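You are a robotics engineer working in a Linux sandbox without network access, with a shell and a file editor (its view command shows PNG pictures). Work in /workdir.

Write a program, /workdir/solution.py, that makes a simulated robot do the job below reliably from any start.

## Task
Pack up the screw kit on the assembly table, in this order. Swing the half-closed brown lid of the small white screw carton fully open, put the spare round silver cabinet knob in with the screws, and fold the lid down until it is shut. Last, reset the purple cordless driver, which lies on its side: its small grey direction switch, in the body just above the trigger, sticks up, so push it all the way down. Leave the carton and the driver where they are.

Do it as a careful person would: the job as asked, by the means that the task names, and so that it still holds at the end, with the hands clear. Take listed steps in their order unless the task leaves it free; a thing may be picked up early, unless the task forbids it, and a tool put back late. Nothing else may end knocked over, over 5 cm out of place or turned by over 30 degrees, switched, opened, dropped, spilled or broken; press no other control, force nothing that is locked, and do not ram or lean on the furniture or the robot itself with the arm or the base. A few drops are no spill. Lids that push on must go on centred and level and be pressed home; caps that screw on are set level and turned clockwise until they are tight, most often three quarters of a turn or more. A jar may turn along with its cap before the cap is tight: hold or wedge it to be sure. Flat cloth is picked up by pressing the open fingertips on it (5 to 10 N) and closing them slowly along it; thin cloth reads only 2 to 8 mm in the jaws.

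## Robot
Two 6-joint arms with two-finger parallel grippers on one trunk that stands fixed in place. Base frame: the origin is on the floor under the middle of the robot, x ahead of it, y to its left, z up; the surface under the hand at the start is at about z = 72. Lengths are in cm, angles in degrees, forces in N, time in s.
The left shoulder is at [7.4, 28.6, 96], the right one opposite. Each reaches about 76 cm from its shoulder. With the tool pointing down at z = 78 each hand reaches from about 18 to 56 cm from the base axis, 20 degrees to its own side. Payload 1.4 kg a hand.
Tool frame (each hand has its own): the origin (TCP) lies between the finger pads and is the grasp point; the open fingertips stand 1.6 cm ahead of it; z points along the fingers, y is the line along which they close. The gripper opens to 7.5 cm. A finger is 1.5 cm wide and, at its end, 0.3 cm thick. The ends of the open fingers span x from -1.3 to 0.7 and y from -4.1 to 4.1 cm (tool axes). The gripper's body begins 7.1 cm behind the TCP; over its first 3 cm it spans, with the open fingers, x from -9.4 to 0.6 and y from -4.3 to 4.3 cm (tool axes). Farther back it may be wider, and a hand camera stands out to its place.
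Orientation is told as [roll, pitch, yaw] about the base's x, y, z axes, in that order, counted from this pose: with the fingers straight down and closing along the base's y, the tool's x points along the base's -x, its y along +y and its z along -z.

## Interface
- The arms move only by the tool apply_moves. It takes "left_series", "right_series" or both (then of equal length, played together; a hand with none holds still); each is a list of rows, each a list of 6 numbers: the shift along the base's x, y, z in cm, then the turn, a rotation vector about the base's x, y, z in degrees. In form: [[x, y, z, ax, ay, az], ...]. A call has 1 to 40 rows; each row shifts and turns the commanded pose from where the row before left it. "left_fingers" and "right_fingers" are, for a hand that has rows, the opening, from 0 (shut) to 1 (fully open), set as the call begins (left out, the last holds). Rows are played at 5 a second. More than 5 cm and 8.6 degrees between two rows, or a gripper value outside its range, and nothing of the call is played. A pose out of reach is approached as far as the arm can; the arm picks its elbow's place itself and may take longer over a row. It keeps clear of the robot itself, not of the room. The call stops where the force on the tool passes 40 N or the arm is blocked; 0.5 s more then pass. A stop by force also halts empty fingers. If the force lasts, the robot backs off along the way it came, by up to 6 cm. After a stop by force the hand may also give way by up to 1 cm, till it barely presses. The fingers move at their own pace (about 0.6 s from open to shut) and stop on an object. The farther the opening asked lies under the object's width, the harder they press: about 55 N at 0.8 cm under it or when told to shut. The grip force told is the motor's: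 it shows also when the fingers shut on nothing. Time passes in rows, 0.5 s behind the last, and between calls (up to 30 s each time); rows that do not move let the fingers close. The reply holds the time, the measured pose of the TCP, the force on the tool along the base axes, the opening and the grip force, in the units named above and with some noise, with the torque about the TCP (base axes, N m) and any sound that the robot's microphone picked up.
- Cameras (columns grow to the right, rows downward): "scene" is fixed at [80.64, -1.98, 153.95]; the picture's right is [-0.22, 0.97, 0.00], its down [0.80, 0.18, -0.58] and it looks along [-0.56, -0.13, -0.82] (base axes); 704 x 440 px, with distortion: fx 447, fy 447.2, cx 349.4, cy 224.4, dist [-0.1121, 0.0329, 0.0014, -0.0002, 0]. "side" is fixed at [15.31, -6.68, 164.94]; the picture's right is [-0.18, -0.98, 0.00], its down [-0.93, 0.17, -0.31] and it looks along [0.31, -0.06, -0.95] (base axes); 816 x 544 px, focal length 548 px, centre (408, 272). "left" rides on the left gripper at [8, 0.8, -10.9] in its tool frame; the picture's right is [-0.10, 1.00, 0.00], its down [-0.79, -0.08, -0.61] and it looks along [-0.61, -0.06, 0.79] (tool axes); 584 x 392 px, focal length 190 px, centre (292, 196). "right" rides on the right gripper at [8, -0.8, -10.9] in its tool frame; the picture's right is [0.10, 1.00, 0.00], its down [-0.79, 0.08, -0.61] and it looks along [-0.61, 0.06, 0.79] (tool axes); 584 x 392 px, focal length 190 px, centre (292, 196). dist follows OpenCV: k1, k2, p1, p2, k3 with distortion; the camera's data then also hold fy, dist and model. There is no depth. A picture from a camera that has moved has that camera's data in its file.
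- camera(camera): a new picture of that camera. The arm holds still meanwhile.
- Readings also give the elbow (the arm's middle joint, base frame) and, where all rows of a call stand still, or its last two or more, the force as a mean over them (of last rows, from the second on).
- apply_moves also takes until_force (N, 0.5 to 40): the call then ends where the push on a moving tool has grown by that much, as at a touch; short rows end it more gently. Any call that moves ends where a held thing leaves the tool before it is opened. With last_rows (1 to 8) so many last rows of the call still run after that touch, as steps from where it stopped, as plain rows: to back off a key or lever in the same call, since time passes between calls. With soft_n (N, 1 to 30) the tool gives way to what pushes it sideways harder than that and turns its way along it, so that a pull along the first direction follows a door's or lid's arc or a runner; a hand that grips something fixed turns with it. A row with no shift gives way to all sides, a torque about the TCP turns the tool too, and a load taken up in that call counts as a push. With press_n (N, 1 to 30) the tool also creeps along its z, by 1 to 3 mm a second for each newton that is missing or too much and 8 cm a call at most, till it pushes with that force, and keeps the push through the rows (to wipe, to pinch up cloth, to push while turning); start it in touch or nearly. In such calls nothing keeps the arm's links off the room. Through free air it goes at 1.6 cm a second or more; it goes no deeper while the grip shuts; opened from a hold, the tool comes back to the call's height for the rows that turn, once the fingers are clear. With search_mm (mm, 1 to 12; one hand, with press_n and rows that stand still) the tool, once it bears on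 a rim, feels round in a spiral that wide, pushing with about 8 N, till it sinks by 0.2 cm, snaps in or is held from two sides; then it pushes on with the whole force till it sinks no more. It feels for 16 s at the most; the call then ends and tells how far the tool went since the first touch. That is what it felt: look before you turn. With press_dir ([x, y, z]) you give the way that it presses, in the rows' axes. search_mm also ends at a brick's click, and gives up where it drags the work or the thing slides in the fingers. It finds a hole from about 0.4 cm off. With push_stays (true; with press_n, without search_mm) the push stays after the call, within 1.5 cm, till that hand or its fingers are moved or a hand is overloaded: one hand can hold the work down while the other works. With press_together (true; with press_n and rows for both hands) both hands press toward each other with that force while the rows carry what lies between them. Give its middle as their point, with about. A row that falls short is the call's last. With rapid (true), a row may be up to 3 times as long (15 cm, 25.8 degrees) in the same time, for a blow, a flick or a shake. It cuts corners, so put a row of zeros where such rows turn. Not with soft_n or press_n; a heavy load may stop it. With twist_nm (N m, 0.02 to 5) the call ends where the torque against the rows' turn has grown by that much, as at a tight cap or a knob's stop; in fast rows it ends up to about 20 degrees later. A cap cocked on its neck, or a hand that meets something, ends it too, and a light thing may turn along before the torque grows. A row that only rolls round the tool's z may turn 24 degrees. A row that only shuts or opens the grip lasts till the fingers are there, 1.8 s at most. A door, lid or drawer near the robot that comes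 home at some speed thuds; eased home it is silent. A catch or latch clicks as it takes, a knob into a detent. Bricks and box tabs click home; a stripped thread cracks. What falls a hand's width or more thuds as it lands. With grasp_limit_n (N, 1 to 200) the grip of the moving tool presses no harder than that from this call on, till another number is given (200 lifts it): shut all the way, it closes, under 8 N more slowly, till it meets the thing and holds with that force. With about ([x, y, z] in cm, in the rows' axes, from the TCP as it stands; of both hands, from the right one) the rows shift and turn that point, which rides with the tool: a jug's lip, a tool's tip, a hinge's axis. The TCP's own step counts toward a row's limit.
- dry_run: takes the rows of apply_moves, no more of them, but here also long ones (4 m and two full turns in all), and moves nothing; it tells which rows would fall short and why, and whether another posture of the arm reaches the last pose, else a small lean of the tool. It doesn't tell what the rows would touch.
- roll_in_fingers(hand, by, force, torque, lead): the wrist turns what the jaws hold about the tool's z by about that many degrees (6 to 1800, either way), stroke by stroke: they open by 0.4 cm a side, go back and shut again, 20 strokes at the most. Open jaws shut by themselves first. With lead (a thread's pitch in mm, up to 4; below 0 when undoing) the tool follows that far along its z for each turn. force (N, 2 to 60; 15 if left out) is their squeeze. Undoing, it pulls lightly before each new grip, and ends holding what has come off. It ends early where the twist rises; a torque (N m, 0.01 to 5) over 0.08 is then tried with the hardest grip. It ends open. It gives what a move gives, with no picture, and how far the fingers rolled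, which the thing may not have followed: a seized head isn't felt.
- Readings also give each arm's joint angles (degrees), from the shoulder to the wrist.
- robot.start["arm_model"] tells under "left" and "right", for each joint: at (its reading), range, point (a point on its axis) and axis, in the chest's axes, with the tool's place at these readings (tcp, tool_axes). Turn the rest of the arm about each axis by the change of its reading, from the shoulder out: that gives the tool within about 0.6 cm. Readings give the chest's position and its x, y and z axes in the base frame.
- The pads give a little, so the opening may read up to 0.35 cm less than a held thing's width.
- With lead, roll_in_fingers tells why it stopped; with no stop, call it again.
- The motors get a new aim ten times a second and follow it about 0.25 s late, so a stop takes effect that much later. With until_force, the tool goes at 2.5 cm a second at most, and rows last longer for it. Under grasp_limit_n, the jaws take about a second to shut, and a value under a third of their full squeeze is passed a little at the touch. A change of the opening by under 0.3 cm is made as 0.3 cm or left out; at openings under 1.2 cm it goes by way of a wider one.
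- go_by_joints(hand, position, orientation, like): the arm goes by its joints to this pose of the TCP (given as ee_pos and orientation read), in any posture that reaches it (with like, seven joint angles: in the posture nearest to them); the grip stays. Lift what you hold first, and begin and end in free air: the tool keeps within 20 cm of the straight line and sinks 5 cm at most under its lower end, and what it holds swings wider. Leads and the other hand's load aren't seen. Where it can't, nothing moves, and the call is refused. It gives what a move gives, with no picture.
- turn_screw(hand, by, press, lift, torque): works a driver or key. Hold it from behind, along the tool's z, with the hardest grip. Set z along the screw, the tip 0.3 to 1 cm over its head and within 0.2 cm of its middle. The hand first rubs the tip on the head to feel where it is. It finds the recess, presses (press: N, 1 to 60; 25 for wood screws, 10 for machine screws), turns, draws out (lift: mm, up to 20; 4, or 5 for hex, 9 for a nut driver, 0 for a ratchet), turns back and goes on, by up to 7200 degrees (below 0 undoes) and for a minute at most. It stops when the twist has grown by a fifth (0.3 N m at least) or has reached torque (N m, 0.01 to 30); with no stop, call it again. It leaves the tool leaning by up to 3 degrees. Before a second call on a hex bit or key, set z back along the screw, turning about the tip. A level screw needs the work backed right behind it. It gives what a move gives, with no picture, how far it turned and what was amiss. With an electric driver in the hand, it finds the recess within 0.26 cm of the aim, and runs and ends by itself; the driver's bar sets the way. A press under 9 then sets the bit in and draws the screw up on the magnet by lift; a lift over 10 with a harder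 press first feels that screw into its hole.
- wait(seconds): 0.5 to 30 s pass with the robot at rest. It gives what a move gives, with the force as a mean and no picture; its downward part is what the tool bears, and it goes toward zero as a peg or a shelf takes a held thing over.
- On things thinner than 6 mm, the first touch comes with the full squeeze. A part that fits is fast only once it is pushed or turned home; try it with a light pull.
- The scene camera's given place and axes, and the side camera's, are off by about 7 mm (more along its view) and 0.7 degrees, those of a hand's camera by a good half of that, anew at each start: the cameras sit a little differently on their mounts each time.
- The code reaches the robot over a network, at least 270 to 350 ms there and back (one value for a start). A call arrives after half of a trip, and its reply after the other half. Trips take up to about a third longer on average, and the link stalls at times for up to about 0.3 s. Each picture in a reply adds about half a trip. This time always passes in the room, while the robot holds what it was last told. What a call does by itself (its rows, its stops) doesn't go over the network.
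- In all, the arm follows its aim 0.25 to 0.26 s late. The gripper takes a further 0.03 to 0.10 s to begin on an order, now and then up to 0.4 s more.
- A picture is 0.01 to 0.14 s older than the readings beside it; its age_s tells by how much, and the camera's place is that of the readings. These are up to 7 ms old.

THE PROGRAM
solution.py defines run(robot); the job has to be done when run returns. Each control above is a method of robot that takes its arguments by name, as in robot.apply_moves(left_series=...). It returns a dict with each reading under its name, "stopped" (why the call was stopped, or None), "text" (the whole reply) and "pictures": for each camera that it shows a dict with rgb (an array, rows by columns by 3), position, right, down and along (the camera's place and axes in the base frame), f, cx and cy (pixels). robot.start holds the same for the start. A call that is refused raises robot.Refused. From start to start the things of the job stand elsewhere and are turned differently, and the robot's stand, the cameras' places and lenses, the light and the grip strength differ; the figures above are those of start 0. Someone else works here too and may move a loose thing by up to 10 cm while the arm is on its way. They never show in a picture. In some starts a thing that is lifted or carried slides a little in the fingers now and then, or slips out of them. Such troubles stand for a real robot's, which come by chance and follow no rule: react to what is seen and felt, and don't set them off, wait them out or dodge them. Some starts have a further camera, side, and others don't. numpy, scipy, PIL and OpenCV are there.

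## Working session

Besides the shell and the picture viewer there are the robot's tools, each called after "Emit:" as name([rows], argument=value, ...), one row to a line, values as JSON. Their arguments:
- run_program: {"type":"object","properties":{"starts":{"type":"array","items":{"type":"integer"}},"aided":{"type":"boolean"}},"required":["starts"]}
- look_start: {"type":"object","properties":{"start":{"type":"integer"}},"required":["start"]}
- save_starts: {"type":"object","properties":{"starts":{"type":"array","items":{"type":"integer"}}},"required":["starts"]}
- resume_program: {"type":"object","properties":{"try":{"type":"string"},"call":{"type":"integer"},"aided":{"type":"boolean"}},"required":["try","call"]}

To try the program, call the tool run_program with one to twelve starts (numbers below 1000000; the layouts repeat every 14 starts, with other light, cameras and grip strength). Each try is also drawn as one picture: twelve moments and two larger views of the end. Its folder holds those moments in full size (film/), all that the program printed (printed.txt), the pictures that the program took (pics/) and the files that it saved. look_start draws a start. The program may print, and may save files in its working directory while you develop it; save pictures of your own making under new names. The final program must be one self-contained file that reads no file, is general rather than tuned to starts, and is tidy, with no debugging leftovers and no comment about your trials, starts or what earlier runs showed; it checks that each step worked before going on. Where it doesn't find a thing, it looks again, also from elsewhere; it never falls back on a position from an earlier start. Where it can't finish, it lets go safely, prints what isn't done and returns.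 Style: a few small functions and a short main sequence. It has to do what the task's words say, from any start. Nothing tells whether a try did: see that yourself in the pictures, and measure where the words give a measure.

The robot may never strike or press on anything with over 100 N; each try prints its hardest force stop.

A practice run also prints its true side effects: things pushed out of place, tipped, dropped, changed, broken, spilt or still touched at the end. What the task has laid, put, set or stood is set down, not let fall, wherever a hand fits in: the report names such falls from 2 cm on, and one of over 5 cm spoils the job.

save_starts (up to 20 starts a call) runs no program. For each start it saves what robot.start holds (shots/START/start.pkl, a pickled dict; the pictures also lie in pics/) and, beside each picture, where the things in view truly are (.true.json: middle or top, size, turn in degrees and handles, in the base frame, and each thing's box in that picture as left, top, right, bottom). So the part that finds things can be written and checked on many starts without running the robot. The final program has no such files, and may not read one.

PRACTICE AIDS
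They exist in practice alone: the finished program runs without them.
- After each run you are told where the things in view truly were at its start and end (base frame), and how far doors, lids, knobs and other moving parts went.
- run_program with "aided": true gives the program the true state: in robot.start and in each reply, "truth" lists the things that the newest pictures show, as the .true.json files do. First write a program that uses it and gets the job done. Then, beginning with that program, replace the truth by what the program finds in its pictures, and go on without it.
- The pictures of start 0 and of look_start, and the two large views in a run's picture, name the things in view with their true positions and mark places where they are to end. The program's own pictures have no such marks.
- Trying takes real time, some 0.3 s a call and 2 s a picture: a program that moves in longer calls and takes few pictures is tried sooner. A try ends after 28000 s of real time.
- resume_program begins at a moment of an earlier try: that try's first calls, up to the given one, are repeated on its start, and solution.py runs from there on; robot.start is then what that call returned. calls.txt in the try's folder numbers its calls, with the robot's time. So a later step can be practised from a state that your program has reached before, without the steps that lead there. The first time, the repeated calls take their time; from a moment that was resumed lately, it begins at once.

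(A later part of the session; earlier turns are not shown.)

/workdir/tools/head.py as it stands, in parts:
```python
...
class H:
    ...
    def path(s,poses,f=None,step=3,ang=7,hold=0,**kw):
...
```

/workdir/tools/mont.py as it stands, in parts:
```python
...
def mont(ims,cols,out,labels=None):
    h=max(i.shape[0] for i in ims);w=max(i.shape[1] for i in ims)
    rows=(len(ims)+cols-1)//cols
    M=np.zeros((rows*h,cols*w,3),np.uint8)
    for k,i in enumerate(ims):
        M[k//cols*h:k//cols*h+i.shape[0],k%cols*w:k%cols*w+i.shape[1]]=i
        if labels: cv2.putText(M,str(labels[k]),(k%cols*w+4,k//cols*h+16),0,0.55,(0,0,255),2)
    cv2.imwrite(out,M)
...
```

```bash
cd /workdir; cat src/c_arm.py src/t_dbg.py; cat /tmp/body.py
```

```text
# ---------------------------------------------------------------- arms

SHOULDER_OUT, SHOULDER_UP, UPPER_ARM, FOREARM, WRIST_LINK = 2.0, 96.0, 26.39, 25.23, 7.41
WRIST_TO_TIP = np.array([4.42, 0.0, 18.22])
TCP_TO_TIP = 1.6
OPENING = 7.5
# Azimuth, shoulder, elbow bend, wrist pitch, wrist yaw and roll.
JOINT_LOW = np.array([-110, -60, 12, -74, -80, -118])
JOINT_HIGH = np.array([110, 118, 150, 101.7, 80, 118])

# Balls (x, y, z, radius) that fill the hand, from the tip of the shut fingers, in tool axes.
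FINGER = np.array([(0.4, 0.1, -0.2, 0.2), (-0.5, 0.1, -0.2, 0.2), (0.3, 0.25, -1.5, 0.35),
                   (-1.6, 0.25, -1.5, 0.35), (0.2, 0.45, -3, 0.5), (-1.4, 0.45, -3, 0.5),
                   (-3, 0.45, -3, 0.5), (0, 0.9, -4.8, 0.8), (-2.2, 0.9, -4.8, 0.8),
                   (-4.4, 0.9, -4.8, 0.8), (-0.3, 1.5, -6.5, 1.1), (-3.3, 1.5, -6.5, 1.1),
                   (-6, 1.5, -6.5, 1.1), (-8.8, 1.3, -7.4, 1.1), (-0.3, 2.3, -8.2, 1.1),
                   (-4.5, 2.3, -8.2, 1.1), (-8.8, 2.3, -8.2, 1.1)])
BODY = np.r_[grid((-8.2, -4.5, -0.8), (-3.6, 0, 3.6), [-10.2], [1.6]),
             grid((1, 3, 5), [0], [-13.8], [1]),
             [(8.6, 0, -13.7, 2.5), (-4.5, 0, -14.5, 3.3), (-4.5, 0, -20, 5), (-4.5, 0, -26, 5)]]


def balls(gap):
    finger = FINGER + [0, gap / 2, 0, 0]
    return np.r_[finger, finger * [1, -1, 1, 1], BODY]


def clearance(tips, axes, gap, parts, behind=0.0):
    """The least room between the parts and the hand from some way behind its tip on, per pose."""
    hand = balls(gap)
    hand = hand[-hand[:, 2] >= behind]
    points = np.asarray(tips)[..., None, :] + hand[:, :3] @ np.swapaxes(axes, -1, -2)
    return np.min([(part.distance(points) - hand[:, 3]).min(-1) for part in parts], axis=0)


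def wrist_axes(azimuth, tilt, yaw, roll):
    """Tool axes for a tool that leans outward by tilt, sideways by yaw, and is then rolled."""
    return about(Z, azimuth) @ about(Y, -tilt) @ about(X, yaw) @ about(Z, roll) @ DOWN


def steps(poses, shift, swing):
    """Cut the straight ways between (tip, axes) poses into short steps."""
    result = []
    for (tip0, axes0), (tip1, axes1) in zip(poses, poses[1:]):
        spin = Rotation.from_matrix(axes1 @ axes0.T).as_rotvec(degrees=True)
        count = int(max(norm(tip1 - tip0) / shift, norm(spin) / swing) + 0.999) or 1
        result += [(tip0 + (tip1 - tip0) * part, turn(spin * part) @ axes0)
                   for part in np.arange(1, count + 1) / count]
    return result


class Arm:
    """One arm. Its poses are (tip, axes): the point between the fingertips, and the tool's axes."""

    def __init__(self, robot, name):
        self.robot, self.name, self.reading = robot, name, robot.start
        first_joint = robot.start["arm_model"][name]["point"][0]
        self.base = np.add(first_joint, robot.start["chest position"]) * [1, 1, 0]
        self.side = np.sign(self.base[1])
        self.aim = self.pose

    def read(self, what):
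        return np.array(self.reading[f"{self.name}_{what}"], float)

    @property
    def pose(self):
        axes = Rotation.from_euler("xyz", self.read("orientation"), degrees=True).as_matrix() @ DOWN
        return self.read("ee_pos") + TCP_TO_TIP * axes[:, 2], axes

    @property
    def gap(self):
        return float(self.read("finger_gap"))

    def azimuth(self, point):
        return np.degrees(np.arctan2(point[..., 1] - self.base[1], point[..., 0] - self.base[0]))

    def joints(self, tips, axes):
        """Inverse kinematics; the elbow's bend comes out negative where a pose is too far."""
        wrist = tips - axes @ WRIST_TO_TIP
        azimuth = self.azimuth(wrist)
        local = about(Z, -azimuth) @ axes @ DOWN
        tilt = np.degrees(np.arctan2(-local[..., 0, 2], local[..., 2, 2]))
        yaw = np.degrees(np.arcsin(np.clip(-local[..., 1, 2], -1, 1)))
        roll = np.degrees(np.arctan2(local[..., 1, 0], local[..., 1, 1]))
        sin, cos = polar(tilt)
        out = norm((wrist - self.base)[..., :2]) - SHOULDER_OUT - WRIST_LINK * sin
        up = wrist[..., 2] - SHOULDER_UP + WRIST_LINK * cos
        cosine = (out ** 2 + up ** 2 - UPPER_ARM ** 2 - FOREARM ** 2) / (2 * UPPER_ARM * FOREARM)
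        bend = np.degrees(np.arccos(np.clip(cosine, -1, 1))) - 100 * np.maximum(cosine - 1, 0)
        sin, cos = polar(bend)
        shoulder = np.degrees(np.arctan2(out, up) - np.arctan2(FOREARM * sin, UPPER_ARM + FOREARM * cos))
        return np.stack([azimuth, shoulder, bend, 180 - tilt - shoulder - bend, yaw, roll], -1)

    def forward(self, joints):
        azimuth, shoulder, bend, pitch, yaw, roll = np.moveaxis(joints, -1, 0)
        sin, cos = polar(np.stack([shoulder, shoulder + bend, shoulder + bend + pitch], -1))
        links = [UPPER_ARM, FOREARM, WRIST_LINK]
        out, up = SHOULDER_OUT + sin @ links, SHOULDER_UP + cos @ links
        wrist = self.base + out[..., None] * (about(Z, azimuth) @ X) + up[..., None] * Z
        axes = wrist_axes(azimuth, 180 - shoulder - bend - pitch, yaw, roll)
        return wrist + axes @ WRIST_TO_TIP, axes

    def slack(self, tips, axes):
        """How many degrees the joints keep from their ends at these poses."""
        joints = self.joints(tips, axes)
        return np.minimum(joints - JOINT_LOW, JOINT_HIGH - joints).min(-1)

    def attitudes(self, point):
        """A spread of tool axes with which this arm might work at a point."""
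        tilt, yaw, roll = grid(range(-30, 71, 5), range(-60, 61, 10), range(-120, 121, 10)).T
        return wrist_axes(np.full_like(tilt, self.azimuth(point)), tilt, yaw, roll)

    def play(self, poses, gap=None, rest=0, **options):
        """Play one row for each pose, and some rows at rest. Tells whether the hand got there."""
        rows = []
        for (tip0, axes0), (tip1, axes1) in zip([self.aim] + poses, poses):
            shift = tip1 - tip0 - TCP_TO_TIP * (axes1 - axes0)[:, 2]
            rows.append([*shift, *Rotation.from_matrix(axes1 @ axes0.T).as_rotvec(degrees=True)])
        rows = np.array(rows + [[0] * 6] * rest, float).tolist()
        if gap is not None:
            options[f"{self.name}_fingers"] = float(np.clip(gap / OPENING, 0, 1))
        for first in range(0, len(rows), 40):
            self.reading = self.robot.apply_moves(**{f"{self.name}_series": rows[first:first + 40]}, **options)
            self.aim = poses[min(first + 40, len(poses)) - 1] if poses else self.aim
            if self.reading["stopped"] or norm(self.pose[0] - self.aim[0]) > 2.5:
                self.aim = self.pose
                return False
        return True

    def move(self, poses, step=1.5, **options):
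        """Go straight from pose to pose."""
        return self.play(steps([self.aim] + list(poses), step, min(4 * step, 7)), **options)

    def grip(self, gap, **options):
        self.play([], gap=gap, rest=5, **options)

    def route(self, goal, gap, parts):
        """Poses that lead to the goal by the joints, lifted over the parts as far as needed."""
        first, last = self.joints(*self.aim), self.joints(*goal)
        part = np.linspace(0, 1, 61)[:, None]
        best = None
        for lift, fold in product((0, 6, 12, 20, 30, 45), (0, 25)):
            raised = np.minimum(1, 5 * np.minimum(part, 1 - part))
            across = part if lift == 0 else np.clip((part - 0.1) / 0.8, 0, 1)
            tips, axes = self.forward(first + (last - first) * across + raised * [0, -lift - fold / 2, fold, 0, 0, 0])
            room = clearance(tips, axes, gap, parts)
            wanted = np.minimum(3, np.minimum(room[0] + 0.3 * norm(tips - tips[0]), room[-1] + 0.3 * norm(tips - tips[-1])))
            score = min((room - wanted).min(), -0.2) - (lift + fold / 2) / 500
            if best is None or score > best[0]:
                best = score, list(zip(tips, axes))
        return best[1]

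    def travel(self, goal, parts, gap=None, load=0.0):
        """Go through the air to the goal; load is how far a held thing stands out from the hand."""
        poses = self.route(goal, max(self.gap, gap or 0), parts)
        kept = [self.aim]
        for pose, after in zip(poses[1:], poses[2:]):
            if len(steps([kept[-1], after], 3, 7)) > 1:
                kept.append(pose)
        if not self.play(steps(kept + [goal], 3, 7), gap=gap):
            raise Trouble(f"the {self.name} hand was held up on its way")

    def park(self, parts):
        joints = np.array([self.side * 45, -5, 95, 75, 0, 0.0])
        self.travel(self.forward(joints), parts)


import pickle
LOG=[]
def snap(robot,*cams,tag='',arm=None):
    for c in cams:
        r=dict(robot.camera(camera=c));r['tag']=tag
        if arm:r['pose']=arm.pose;r['gap']=arm.gap
        LOG.append(r)
    return r
def state(robot,tag,arm=None):
    r=snap(robot,'side',tag=tag);d={t['name']:t for t in r['truth']}
    c=d.get('open screw carton',{});k=d.get('cabinet knob',{})
    e='' if arm is None else f"err {(arm.pose[0]-arm.aim[0]).round(2)} F {arm.read('ft_force')} gap {arm.gap} {arm.reading['stopped'] or ''}"
    print('>',tag,'lid',d.get('carton lid',{}).get('now'),c.get('centre'),c.get('yaw'),c.get('tilt'),'knob',k.get('centre'),k.get('tilt'),'sw',d.get('cordless driver direction switch',{}).get('now'),e)
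def dump(robot):
    pickle.dump([dict(robot.start)]+LOG,open('log.pkl','wb'))
def run(robot):
    L,R=Arm(robot,'left'),Arm(robot,'right')
    d={t['name']:t for t in robot.start['truth']}
    c=d['open screw carton'];C=np.array([*c['centre'][:2],c['yaw']+180,39.8])
    D=[62.2,-16,-18];K=[*d['cabinet knob']['centre'][:2],0]
    parts=lambda a:FURNITURE+carton_parts([*C[:3],a])+stand(DRIVER,D)
    L.park(parts(40))
    cy=about(Z,C[2])@Y
    base=wrist_axes(C[2]-90,15,0,0)
    A=about(cy,20)@base
    R.travel((on_arc(C,12.5,14),A),parts(40),gap=0);state(robot,'start',R);snap(robot,'right',arm=R)
    R.move([(on_arc(C,r,a),A) for r,a in((9.5,14),(8.5,25),(8,45))],1);state(robot,45,R)
    for a0,a1 in((50,95),(100,145),(150,165),(170,170),(174,174)):
        R.move([(on_arc(C,7.5,a),A) for a in range(a0,a1+1,5)],1);state(robot,a1,R)
    R.move([(on_arc(C,9,130),A)]);state(robot,'free',R)
    robot.wait(seconds=10);state(robot,'wait')
    k=on_thing(K,[0,0,1.4]);Ak=wrist_axes(30,22,0,0)
    R.travel((k+6*Z,Ak),parts(170),gap=5.5);snap(robot,'right',arm=R)
    R.move([(k,Ak)],1);snap(robot,'right',arm=R)
    R.grip(0,grasp_limit_n=20);state(robot,'grip',R);snap(robot,'right',arm=R)
    R.move([(k+10*Z,Ak)]);state(robot,'lift',R);snap(robot,'right',arm=R)
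    Ap=wrist_axes(C[2]-90,5,0,0);g=on_thing(C,[0,1.5,2.7])
    R.travel((g+9*Z,Ap),parts(170));snap(robot,'right',arm=R)
    R.move([(g,Ap)],1);state(robot,'in',R);snap(robot,'right',arm=R)
    R.grip(4);snap(robot,'right',arm=R)
    R.move([(g+9*Z,Ap)]);state(robot,'placed',R);snap(robot,'right',arm=R)
    flap=lambda a:(on_arc(C,10.2,a-3),about(cy,180-a)@wrist_axes(C[2]-90,10,0,0))
    p,Af=flap(170);print(Af[:,2])
    R.travel((p-5*Af[:,2],Af),parts(170),gap=2.6);snap(robot,'right',arm=R)
    R.move([(p,Af)],1);snap(robot,'right',arm=R)
    R.grip(0,grasp_limit_n=5);state(robot,'pinched',R);snap(robot,'right',arm=R)
    R.move([flap(a) for a in range(165,124,-5)]);state(robot,'raised',R);snap(robot,'right',arm=R)
    R.grip(2.4);p,Af=flap(125);R.move([(p-4*Af[:,2],Af)],1);state(robot,'released',R)
    A=about(cy,-15)@base
    R.travel((on_arc(C,12,150),A),parts(125),gap=0);state(robot,'behind',R);snap(robot,'right',arm=R)
    for a0,a1 in((140,90),(85,30),(25,10),(5,5),(1,1),(-3,-3),(-7,-7)):
        R.move([(on_arc(C,8,a),A) for a in range(a0,a1-1,-5)],1);state(robot,a1,R)
    R.move([(on_arc(C,8,0)+7*Z,A)]);state(robot,'free',R);snap(robot,'right',arm=R)
    robot.wait(seconds=10);state(robot,'wait')
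    s=np.array([62.22,-15.92,77.6]);As=wrist_axes(14,22,0,-90)
    R.travel((s+4*Z,As),parts(0));snap(robot,'right',arm=R)
    for dz in (1.5,.5,0,-.5,-1,-1.5,-2):
        R.move([(s+dz*Z,As)],.5,rest=2);snap(robot,'right',arm=R);state(robot,dz,R)
    R.move([(s+4*Z,As)]);snap(robot,'right',arm=R);state(robot,'end',R)
    dump(robot)
```

```bash
cd /workdir; cat tools/vis.py tools/mont.py tools/summ.py; ls shots/0 shots/0/pics; cat shots/0/pics/*scene*.true.json | head -120
```

```text
import numpy as np, cv2, pickle, json, glob
from scipy.spatial.transform import Rotation as Rot
from scipy.optimize import least_squares
from scipy import ndimage as ndi
TABLE=72.
def rv(v): return Rot.from_rotvec(np.asarray(v,float),degrees=True).as_matrix()
class View:
    def __init__(s,p):
        s.rgb=p['rgb'];s.p=np.array(p['position'],float)
        u,_,vt=np.linalg.svd(np.array([p['right'],p['down'],p['along']],float).T);s.R=u@vt
        s.f=np.array([p['f'],p.get('fy',p['f'])]);s.c=np.array([p['cx'],p['cy']])-.5;s.dist=np.array(p.get('dist',np.zeros(5)),float)
    def moved(s,w,t,about=None):
        import copy;v=copy.copy(s);r=rv(w);a=s.p if about is None else about
        v.R=r@s.R;v.p=a+r@(s.p-a)+t;return v
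    def project(s,P):
        q=(np.asarray(P,float)-s.p)@s.R;z=np.maximum(q[...,2],1e-3);x,y=q[...,0]/z,q[...,1]/z
        k1,k2,p1,p2,k3=s.dist;r2=np.minimum(x*x+y*y,2.);g=1+r2*(k1+r2*(k2+r2*k3))
        return np.stack([x*g+2*p1*x*y+p2*(r2+2*x*x),y*g+p1*(r2+2*y*y)+2*p2*x*y],-1)*s.f+s.c
    def ray(s,uv):
        K=np.array([[s.f[0],0,s.c[0]],[0,s.f[1],s.c[1]],[0,0,1]])
        n=cv2.undistortPoints(np.asarray(uv,float).reshape(-1,1,2),K,s.dist).reshape(-1,2)
        return (np.c_[n,np.ones(len(n))]@s.R.T).reshape(np.shape(uv)[:-1]+(3,))
    def plane(s,uv,z):
        d=s.ray(uv);return s.p+d*((z-s.p[2])/d[...,2])[...,None]
def sample(im,uv):
    uv=np.asarray(uv,np.float32);sh=uv.shape[:-1];m=uv.reshape(-1,2);n=len(m);pad=(-n)%1000
    m=np.r_[m,np.zeros((pad,2),np.float32)].reshape(-1,1000,2)
    o=cv2.remap(im,m,None,cv2.INTER_LINEAR,borderMode=cv2.BORDER_REPLICATE)
    return o.reshape((-1,)+im.shape[2:])[:n].reshape(sh+im.shape[2:])
DIM=np.array([10.,12.,9.85,2.0,11.4,0.,7.5,0.])
def carton_faces(x,y,yaw,lid,D=None):
    Ll,Wl,Lf,Hf,Wf,af,H,n0=DIM if D is None else D
    c,s=np.cos(np.radians(lid)),np.sin(np.radians(lid))
    Lp=lambda r,w,n:[-5+r*c-(n+n0)*s,w,7.6+r*s+(n+n0)*c]
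    k=[(5,-6),(5,6),(-5,6),(-5,-6)]
    F=[[[*k[i],0],[*k[(i+1)%4],0],[*k[(i+1)%4],H],[*k[i],H]] for i in range(4)]
    F.append([Lp(0,-Wl/2,0),Lp(Ll,-Wl/2,0),Lp(Ll,Wl/2,0),Lp(0,Wl/2,0)])
    F.append([Lp(Lf,-Wf/2,0),Lp(Lf+af,-Wf/2,-Hf),Lp(Lf+af,Wf/2,-Hf),Lp(Lf,Wf/2,0)])
    return np.array(F)@rv([0,0,yaw]).T+[x,y,TABLE]
def hidden(eye,P,F):
    o,a,b=F[:,0],F[:,1]-F[:,0],F[:,3]-F[:,0];n=np.cross(a,b);d=P-eye
    t=((o-eye)*n).sum(1)/(d@n.T+1e-9);h=eye+t[...,None]*d[:,None]-o
    u,v=(h*a).sum(2)/(a*a).sum(1),(h*b).sum(2)/(b*b).sum(1)
    return ((t>0)&((1-t)*np.linalg.norm(d,axis=1)[:,None]>.35)&(abs(u-.5)<.51)&(abs(v-.5)<.51)).any(1)
EDGES=[(f,i) for f in range(4) for i in (0,1,2)]+[(4,0),(4,1),(4,2),(5,0),(5,1),(5,2)]
def edge_points(F):
    P=[];T=[]
    for f,i in EDGES:
        a,b=F[f,i],F[f,(i+1)%4];n=3 if (f==5 and i!=1) else 14
        t=(np.arange(n)+1)/(n+1);P.append(a+t[:,None]*(b-a));T.append(np.tile((b-a)/np.linalg.norm(b-a),(n,1)))
    return np.concatenate(P),np.concatenate(T)
def feat(rgb):
    l=np.log(rgb.astype(np.float32)+12);return np.dstack([l.mean(2),2.5*(l[...,0]-l[...,1]),2*(l[...,2]-l[...,1])])
def match(v,F,reach,im):
    P,T=edge_points(F);uv=v.project(P);t=v.project(P+.05*T)-uv;n=t[:,::-1]*[1,-1]/np.linalg.norm(t,axis=1)[:,None]
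    h,w=im.shape[:2];ok=~hidden(v.p,P,F)&(uv>3).all(1)&(uv<[w-4,h-4]).all(1)
    s=np.arange(-reach-1,reach+1.01,.25);tt=n[:,::-1]*[1,-1]
    pr=sum(sample(im,uv[:,None]+s[:,None]*n[:,None]+k*tt[:,None]) for k in(-1.5,0,1.5))/3
    g=np.linalg.norm(ndi.gaussian_filter1d(pr,3,axis=1,order=1),axis=2)*4
    pk=(g>=np.roll(g,1,1))&(g>=np.roll(g,-1,1));pk[:,:3]=pk[:,-3:]=False
    sc=np.minimum(g,.08)*pk*np.exp(-.5*(s/reach*1.2)**2);j=sc.argmax(1);gg=g[np.arange(len(g)),j]
    ok&=(sc.max(1)>0)&(gg>.015)
    return ok,uv+s[j][:,None]*n,n,np.minimum(gg/.06,1)
def draw(v,F,scale=3,box=None):
    P,_=edge_points(F);uv=v.project(P)[~hidden(v.p,P,F)]
    lo=np.maximum(uv.min(0)-15,0).astype(int);hi=(uv.max(0)+15).astype(int)
    im=v.rgb[lo[1]:hi[1],lo[0]:hi[0],::-1];scale=420/max(im.shape[:2])
    im=cv2.resize(im,None,fx=scale,fy=scale,interpolation=cv2.INTER_CUBIC)
    for p in (uv-lo+.5)*scale-.5: cv2.circle(im,tuple((p*8).astype(int)),8,(255,0,0),-1,cv2.LINE_AA,3)
    return im
def true_carton(T):
    T={t['name']:t for t in T}
    if 'open screw carton' not in T or 'carton lid' not in T:return None
    c=T['open screw carton'];return [*c['centre'][:2],c['yaw']+180,T['carton lid']['now']]
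def fitcam(v,C,sig=(4,.7),about=None,reaches=(10,7,5,3,2,2),x0=None):
    x=np.zeros(6) if x0 is None else np.array(x0,float);im=feat(v.rgb);F=carton_faces(*C);P,_=edge_points(F);S=np.repeat(sig,3)
    for r in reaches:
        ok,uv,n,w=match(v.moved(x[:3],x[3:],about),F,r,im)
        f=lambda x:np.r_[(((v.moved(x[:3],x[3:],about).project(P)-uv)*n).sum(1)*w)[ok],x/S*.5]
        o=least_squares(f,x,loss='cauchy',f_scale=r/4);x=o.x
    return x,(abs(o.fun[:-6])<.7).sum()/(~hidden(v.p,P,F)).sum()
import sys,cv2,numpy as np
def mont(ims,cols,out,labels=None):
    h=max(i.shape[0] for i in ims);w=max(i.shape[1] for i in ims)
    rows=(len(ims)+cols-1)//cols
    M=np.zeros((rows*h,cols*w,3),np.uint8)
    for k,i in enumerate(ims):
        M[k//cols*h:k//cols*h+i.shape[0],k%cols*w:k%cols*w+i.shape[1]]=i
        if labels: cv2.putText(M,str(labels[k]),(k%cols*w+4,k//cols*h+16),0,0.55,(0,0,255),2)
    cv2.imwrite(out,M)
if __name__=='__main__':
    out=sys.argv[1];cols=int(sys.argv[2]);fs=sys.argv[3:]
    mont([cv2.imread(f) for f in fs],cols,out,[f[-32:] for f in fs])
import pickle,json,glob,sys,os
import numpy as np
def truth(n):
    T={}
    for f in glob.glob(f'shots/{n}/pics/*.true.json'):
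        for t in json.load(open(f))['things']:
            T.setdefault(t['name'],t)
    return T
if __name__=='__main__':
  for n in sorted(int(x) for x in os.listdir('shots')):
    s=pickle.load(open(f'shots/{n}/start.pkl','rb'));T=truth(n)
    print('==',n,list(s['pictures']),s['left_ee_pos'],s['right_ee_pos'],s['chest position'],'scene',s['pictures']['scene']['position'],s['pictures']['scene']['rgb'].shape, s['pictures']['left']['rgb'].shape,s['pictures']['left']['f'])
    for k,t in T.items():
        if k in('carcass screw','battery release button','cordless driver trigger'):continue
        print('   ',k,{a:b for a,b in t.items() if a not in('name','box','moves')})
shots/0:
pics
start.pkl

shots/0/pics:
000_left.json
000_left.png
000_left.true.json
000_right.json
000_right.png
000_right.true.json
000_scene.json
000_scene.png
000_scene.true.json
000_side.json
000_side.png
000_side.true.json
{"time_s": 0.0, "things": [{"name": "carton lid", "centre": [37.1, -11.3, 83.1], "handles": [[36.7, -8.0, 85.9]], "moves": "turns", "axis": [0.99, 0.1, 0.0], "pivot": [37.5, -15.5, 79.6], "now": 39.8, "shut_open": [0.0, 170.0], "box": [330, 216, 383, 283]}, {"name": "cabinet knob", "centre": [54.2, -2.0, 73.3], "size": [3.2, 3.2, 2.7], "yaw": 173.0, "tilt": 0, "foot_top_z": [72.0, 74.7], "box": [375, 356, 393, 374]}, {"name": "open screw carton", "centre": [37.0, -10.5, 75.7], "size": [10.0, 12.0, 7.5], "yaw": -84.0, "tilt": 0, "foot_top_z": [72.0, 79.5], "box": [330, 237, 388, 306]}, {"name": "cordless driver direction switch", "centre": [62.2, -16.0, 75.5], "handles": [[62.1, -16.1, 73.4]], "moves": "slides", "axis": [0.01, 0.04, 1.0], "now": 0.8, "shut_open": [0.0, 0.8], "box": [294, 380, 300, 387]}, {"name": "carcass screw", "centre": [32.7, -11.9, 72.8], "size": [5.0, 1.0,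 1.0], "yaw": -77.0, "tilt": 2, "foot_top_z": [72.2, 73.3]}, {"name": "carcass screw", "centre": [37.3, -11.8, 72.8], "size": [5.0, 1.0, 1.0], "yaw": -86.0, "tilt": 2, "foot_top_z": [72.2, 73.3], "box": [351, 276, 365, 280]}, {"name": "carcass screw", "centre": [34.8, -9.8, 72.8], "size": [5.0, 1.0, 1.0], "yaw": -78.0, "tilt": 2, "foot_top_z": [72.2, 73.3]}, {"name": "carcass screw", "centre": [39.0, -9.4, 72.8], "size": [5.0, 1.0, 1.0], "yaw": -82.0, "tilt": 2, "foot_top_z": [72.2, 73.3], "box": [350, 282, 374, 288]}, {"name": "carcass screw", "centre": [41.1, -8.7, 72.8], "size": [5.0, 1.0, 1.0], "yaw": -78.0, "tilt": 2, "foot_top_z": [72.2, 73.3]}, {"name": "battery pack", "centre": [59.0, -29.8, 75.7], "size": [11.2, 7.2, 5.2], "yaw": -18.0, "tilt": 87, "foot_top_z": [72.0, 79.4], "box": [197, 314, 257, 385]}, {"name": "cordless driver", "centre": [63.4, -19.2, 75.2], "size": [15.6, 6.2, 17.6], "yaw": -18.0, "tilt": 87, "foot_top_z": [71.7, 78.7], "box": [223, 331, 342, 456]}, {"name": "cordless driver trigger", "centre": [64.4, -18.4, 75.1], "handles": [[65.2, -18.6, 75.1]], "moves": "slides", "axis": [-0.95, 0.31, 0.0], "now": -0.0, "shut_open": [0.0, 0.8], "box": [273, 387, 290, 404]}, {"name": "battery release button", "centre": [64.5, -31.8, 75.7], "handles": [[65.1, -31.1, 75.7]], "moves": "turns", "axis": [0.01, 0.04, 1.0], "pivot": [63.9, -33.3, 75.8], "now": -0.0, "shut_open": [0.0, 10.0], "box": [200, 369, 219, 385]}]}
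```

```bash
cd /workdir; python3 - <<'E'
import sys;sys.path.insert(0,'tools')
import cv2,pickle
from mont import mont
s=pickle.load(open('shots/3/start.pkl','rb'))
ims=[cv2.resize(s['pictures'][c]['rgb'][...,::-1],None,fx=k,fy=k,interpolation=cv2.INTER_AREA) for c,k in (('scene',1),('side',.81),('left',1.1),('right',1.1))]
mont(ims,2,'view/a.png')
print({k:(v if not hasattr(v,'shape') else v.shape) for k,v in s['pictures']['left'].items()})
print(list(s))
E
cat tools/head.py | head -20; ls runs/006_start0 runs/006_start0/pics | head -30
```

```text
{'position': (3,), 'right': (3,), 'down': (3,), 'along': (3,), 'f': 190.0, 'cx': 292.0, 'cy': 196.0, 'age_s': 0.021, 'rgb': (392, 584, 3)}
['stopped', 'text', 't', 'left_ee_pos', 'left_orientation', 'left_ft_force', 'left_wrist_torque', 'left_finger_gap', 'left_grasp_force', 'left_joint angles', 'left_elbow', 'right_ee_pos', 'right_orientation', 'right_ft_force', 'right_wrist_torque', 'right_finger_gap', 'right_grasp_force', 'right_joint angles', 'right_elbow', 'chest position', 'chest axes', 'pictures', 'arm_model']
import pickle, time
import numpy as np, cv2
from scipy.spatial.transform import Rotation as Rot
DOWN=np.diag([-1.,1,-1])
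def rot(ax,deg): return Rot.from_rotvec(np.radians(deg)*np.asarray(ax,float)/np.linalg.norm(ax)).as_matrix()
def ori2R(o): return Rot.from_euler('xyz',o,degrees=True).as_matrix()@DOWN
def orient(head,tilt,roll=0,side=0):
    return rot([0,0,1],head)@rot([0,1,0],-tilt)@rot([1,0,0],side)@rot([0,0,1],roll)@DOWN
LOG=[]
class H:
    def __init__(s,robot,name):
        s.r=robot;s.n=name;s.last=robot.start
        s.p=np.array(robot.start[name+'_ee_pos']);s.R=ori2R(robot.start[name+'_orientation'])
    def meas(s): return np.array(s.last[s.n+'_ee_pos']),ori2R(s.last[s.n+'_orientation'])
    def path(s,poses,f=None,step=3,ang=7,hold=0,**kw):
        rows=[];p0,R0=s.p,s.R
        for p,R in poses:
            p=np.array(p,float);d=p-p0;w=Rot.from_matrix(R@R0.T).as_rotvec(degrees=True)
            n=max(1,int(np.ceil(max(np.linalg.norm(d)/step,np.linalg.norm(w)/ang))))
            rows+=[list(map(float,np.r_[d/n,w/n]))]*n;p0,R0=p,R
runs/006_start0:
calls.txt
film
film.png
log.pkl
pics
printed.txt
solution.py

runs/006_start0/pics:
000_left.json
000_left.png
000_right.json
000_right.png
000_scene.json
000_scene.png
000_side.json
000_side.png
004_side.json
004_side.png
005_right.json
005_right.png
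007_side.json
007_side.png
010_side.json
010_side.png
012_side.json
012_side.png
015_side.json
015_side.png
```

View /workdir/view/a.png

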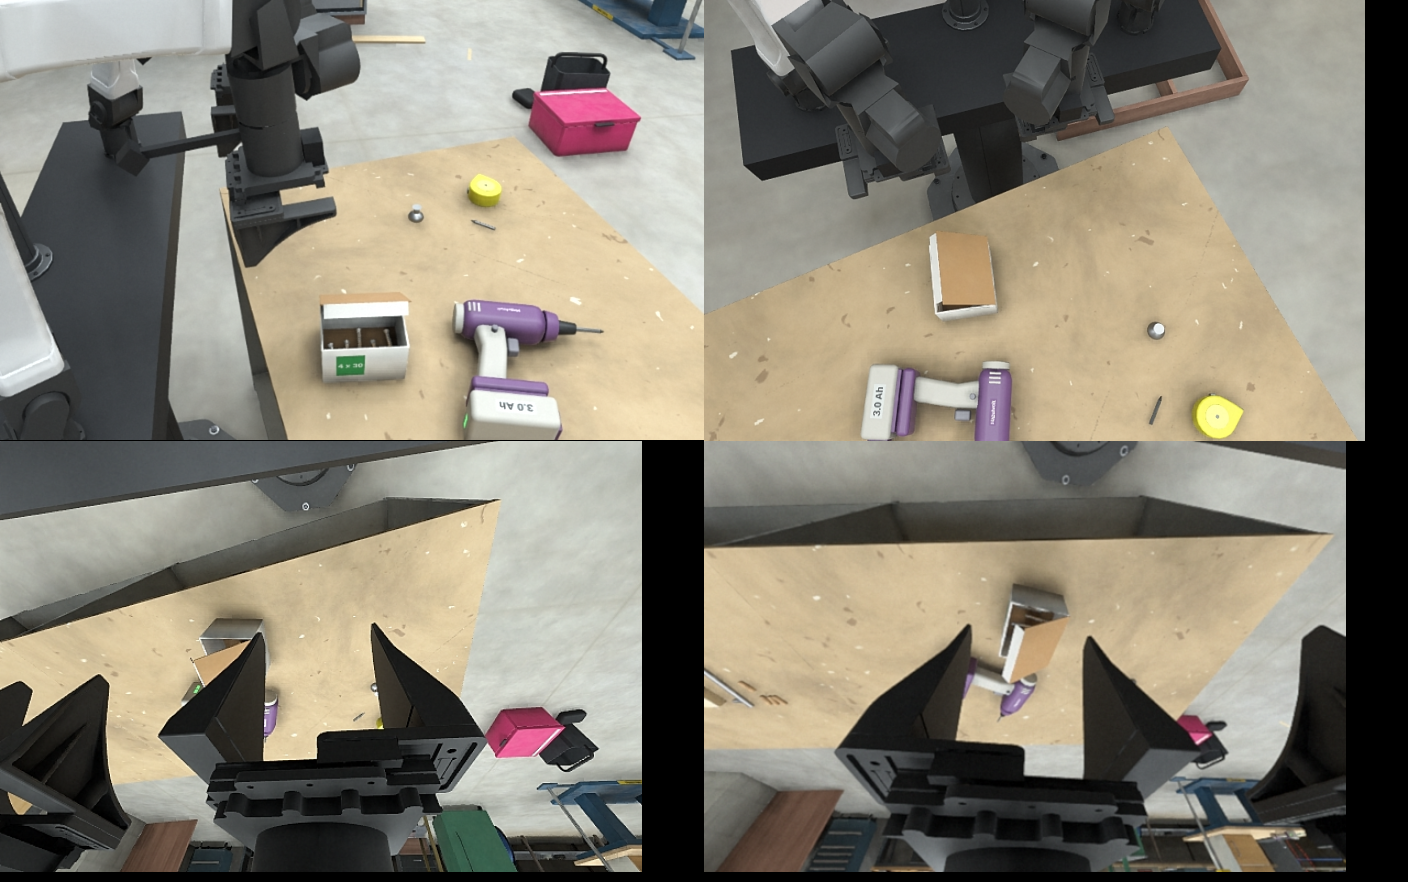

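```bash
cd /workdir; python3 - <<'E'
import sys;sys.path.insert(0,'tools')
import cv2,pickle,numpy as np
from mont import mont
L=pickle.load(open('runs/006_start0/log.pkl','rb'))
print([(i,list(e['pictures'])[0][0]) for i,e in enumerate(L) if 'pose' in e])
ims=[]
for i,box in ((42,(170,60,410,240)),(43,(170,60,410,240)),(57,(170,60,410,240)),(11,(232,105,352,195)),(12,(232,130,352,220)),(16,(232,130,352,220))):
    e=L[i];im=list(e['pictures'].values())[0]['rgb'][box[1]:box[3],box[0]:box[2],::-1]
    ims.append(cv2.resize(im,(480,360),interpolation=cv2.INTER_CUBIC))
mont(ims,3,'view/a.png')
E
```

```text
[(2, 'r'), (11, 'r'), (12, 'r'), (14, 'r'), (16, 'r'), (17, 'r'), (19, 'r'), (20, 'r'), (22, 'r'), (23, 'r'), (24, 'r'), (26, 'r'), (28, 'r'), (31, 'r'), (40, 'r'), (42, 'r'), (43, 'r'), (45, 'r'), (47, 'r'), (49, 'r'), (51, 'r'), (53, 'r'), (55, 'r'), (57, 'r')]
```

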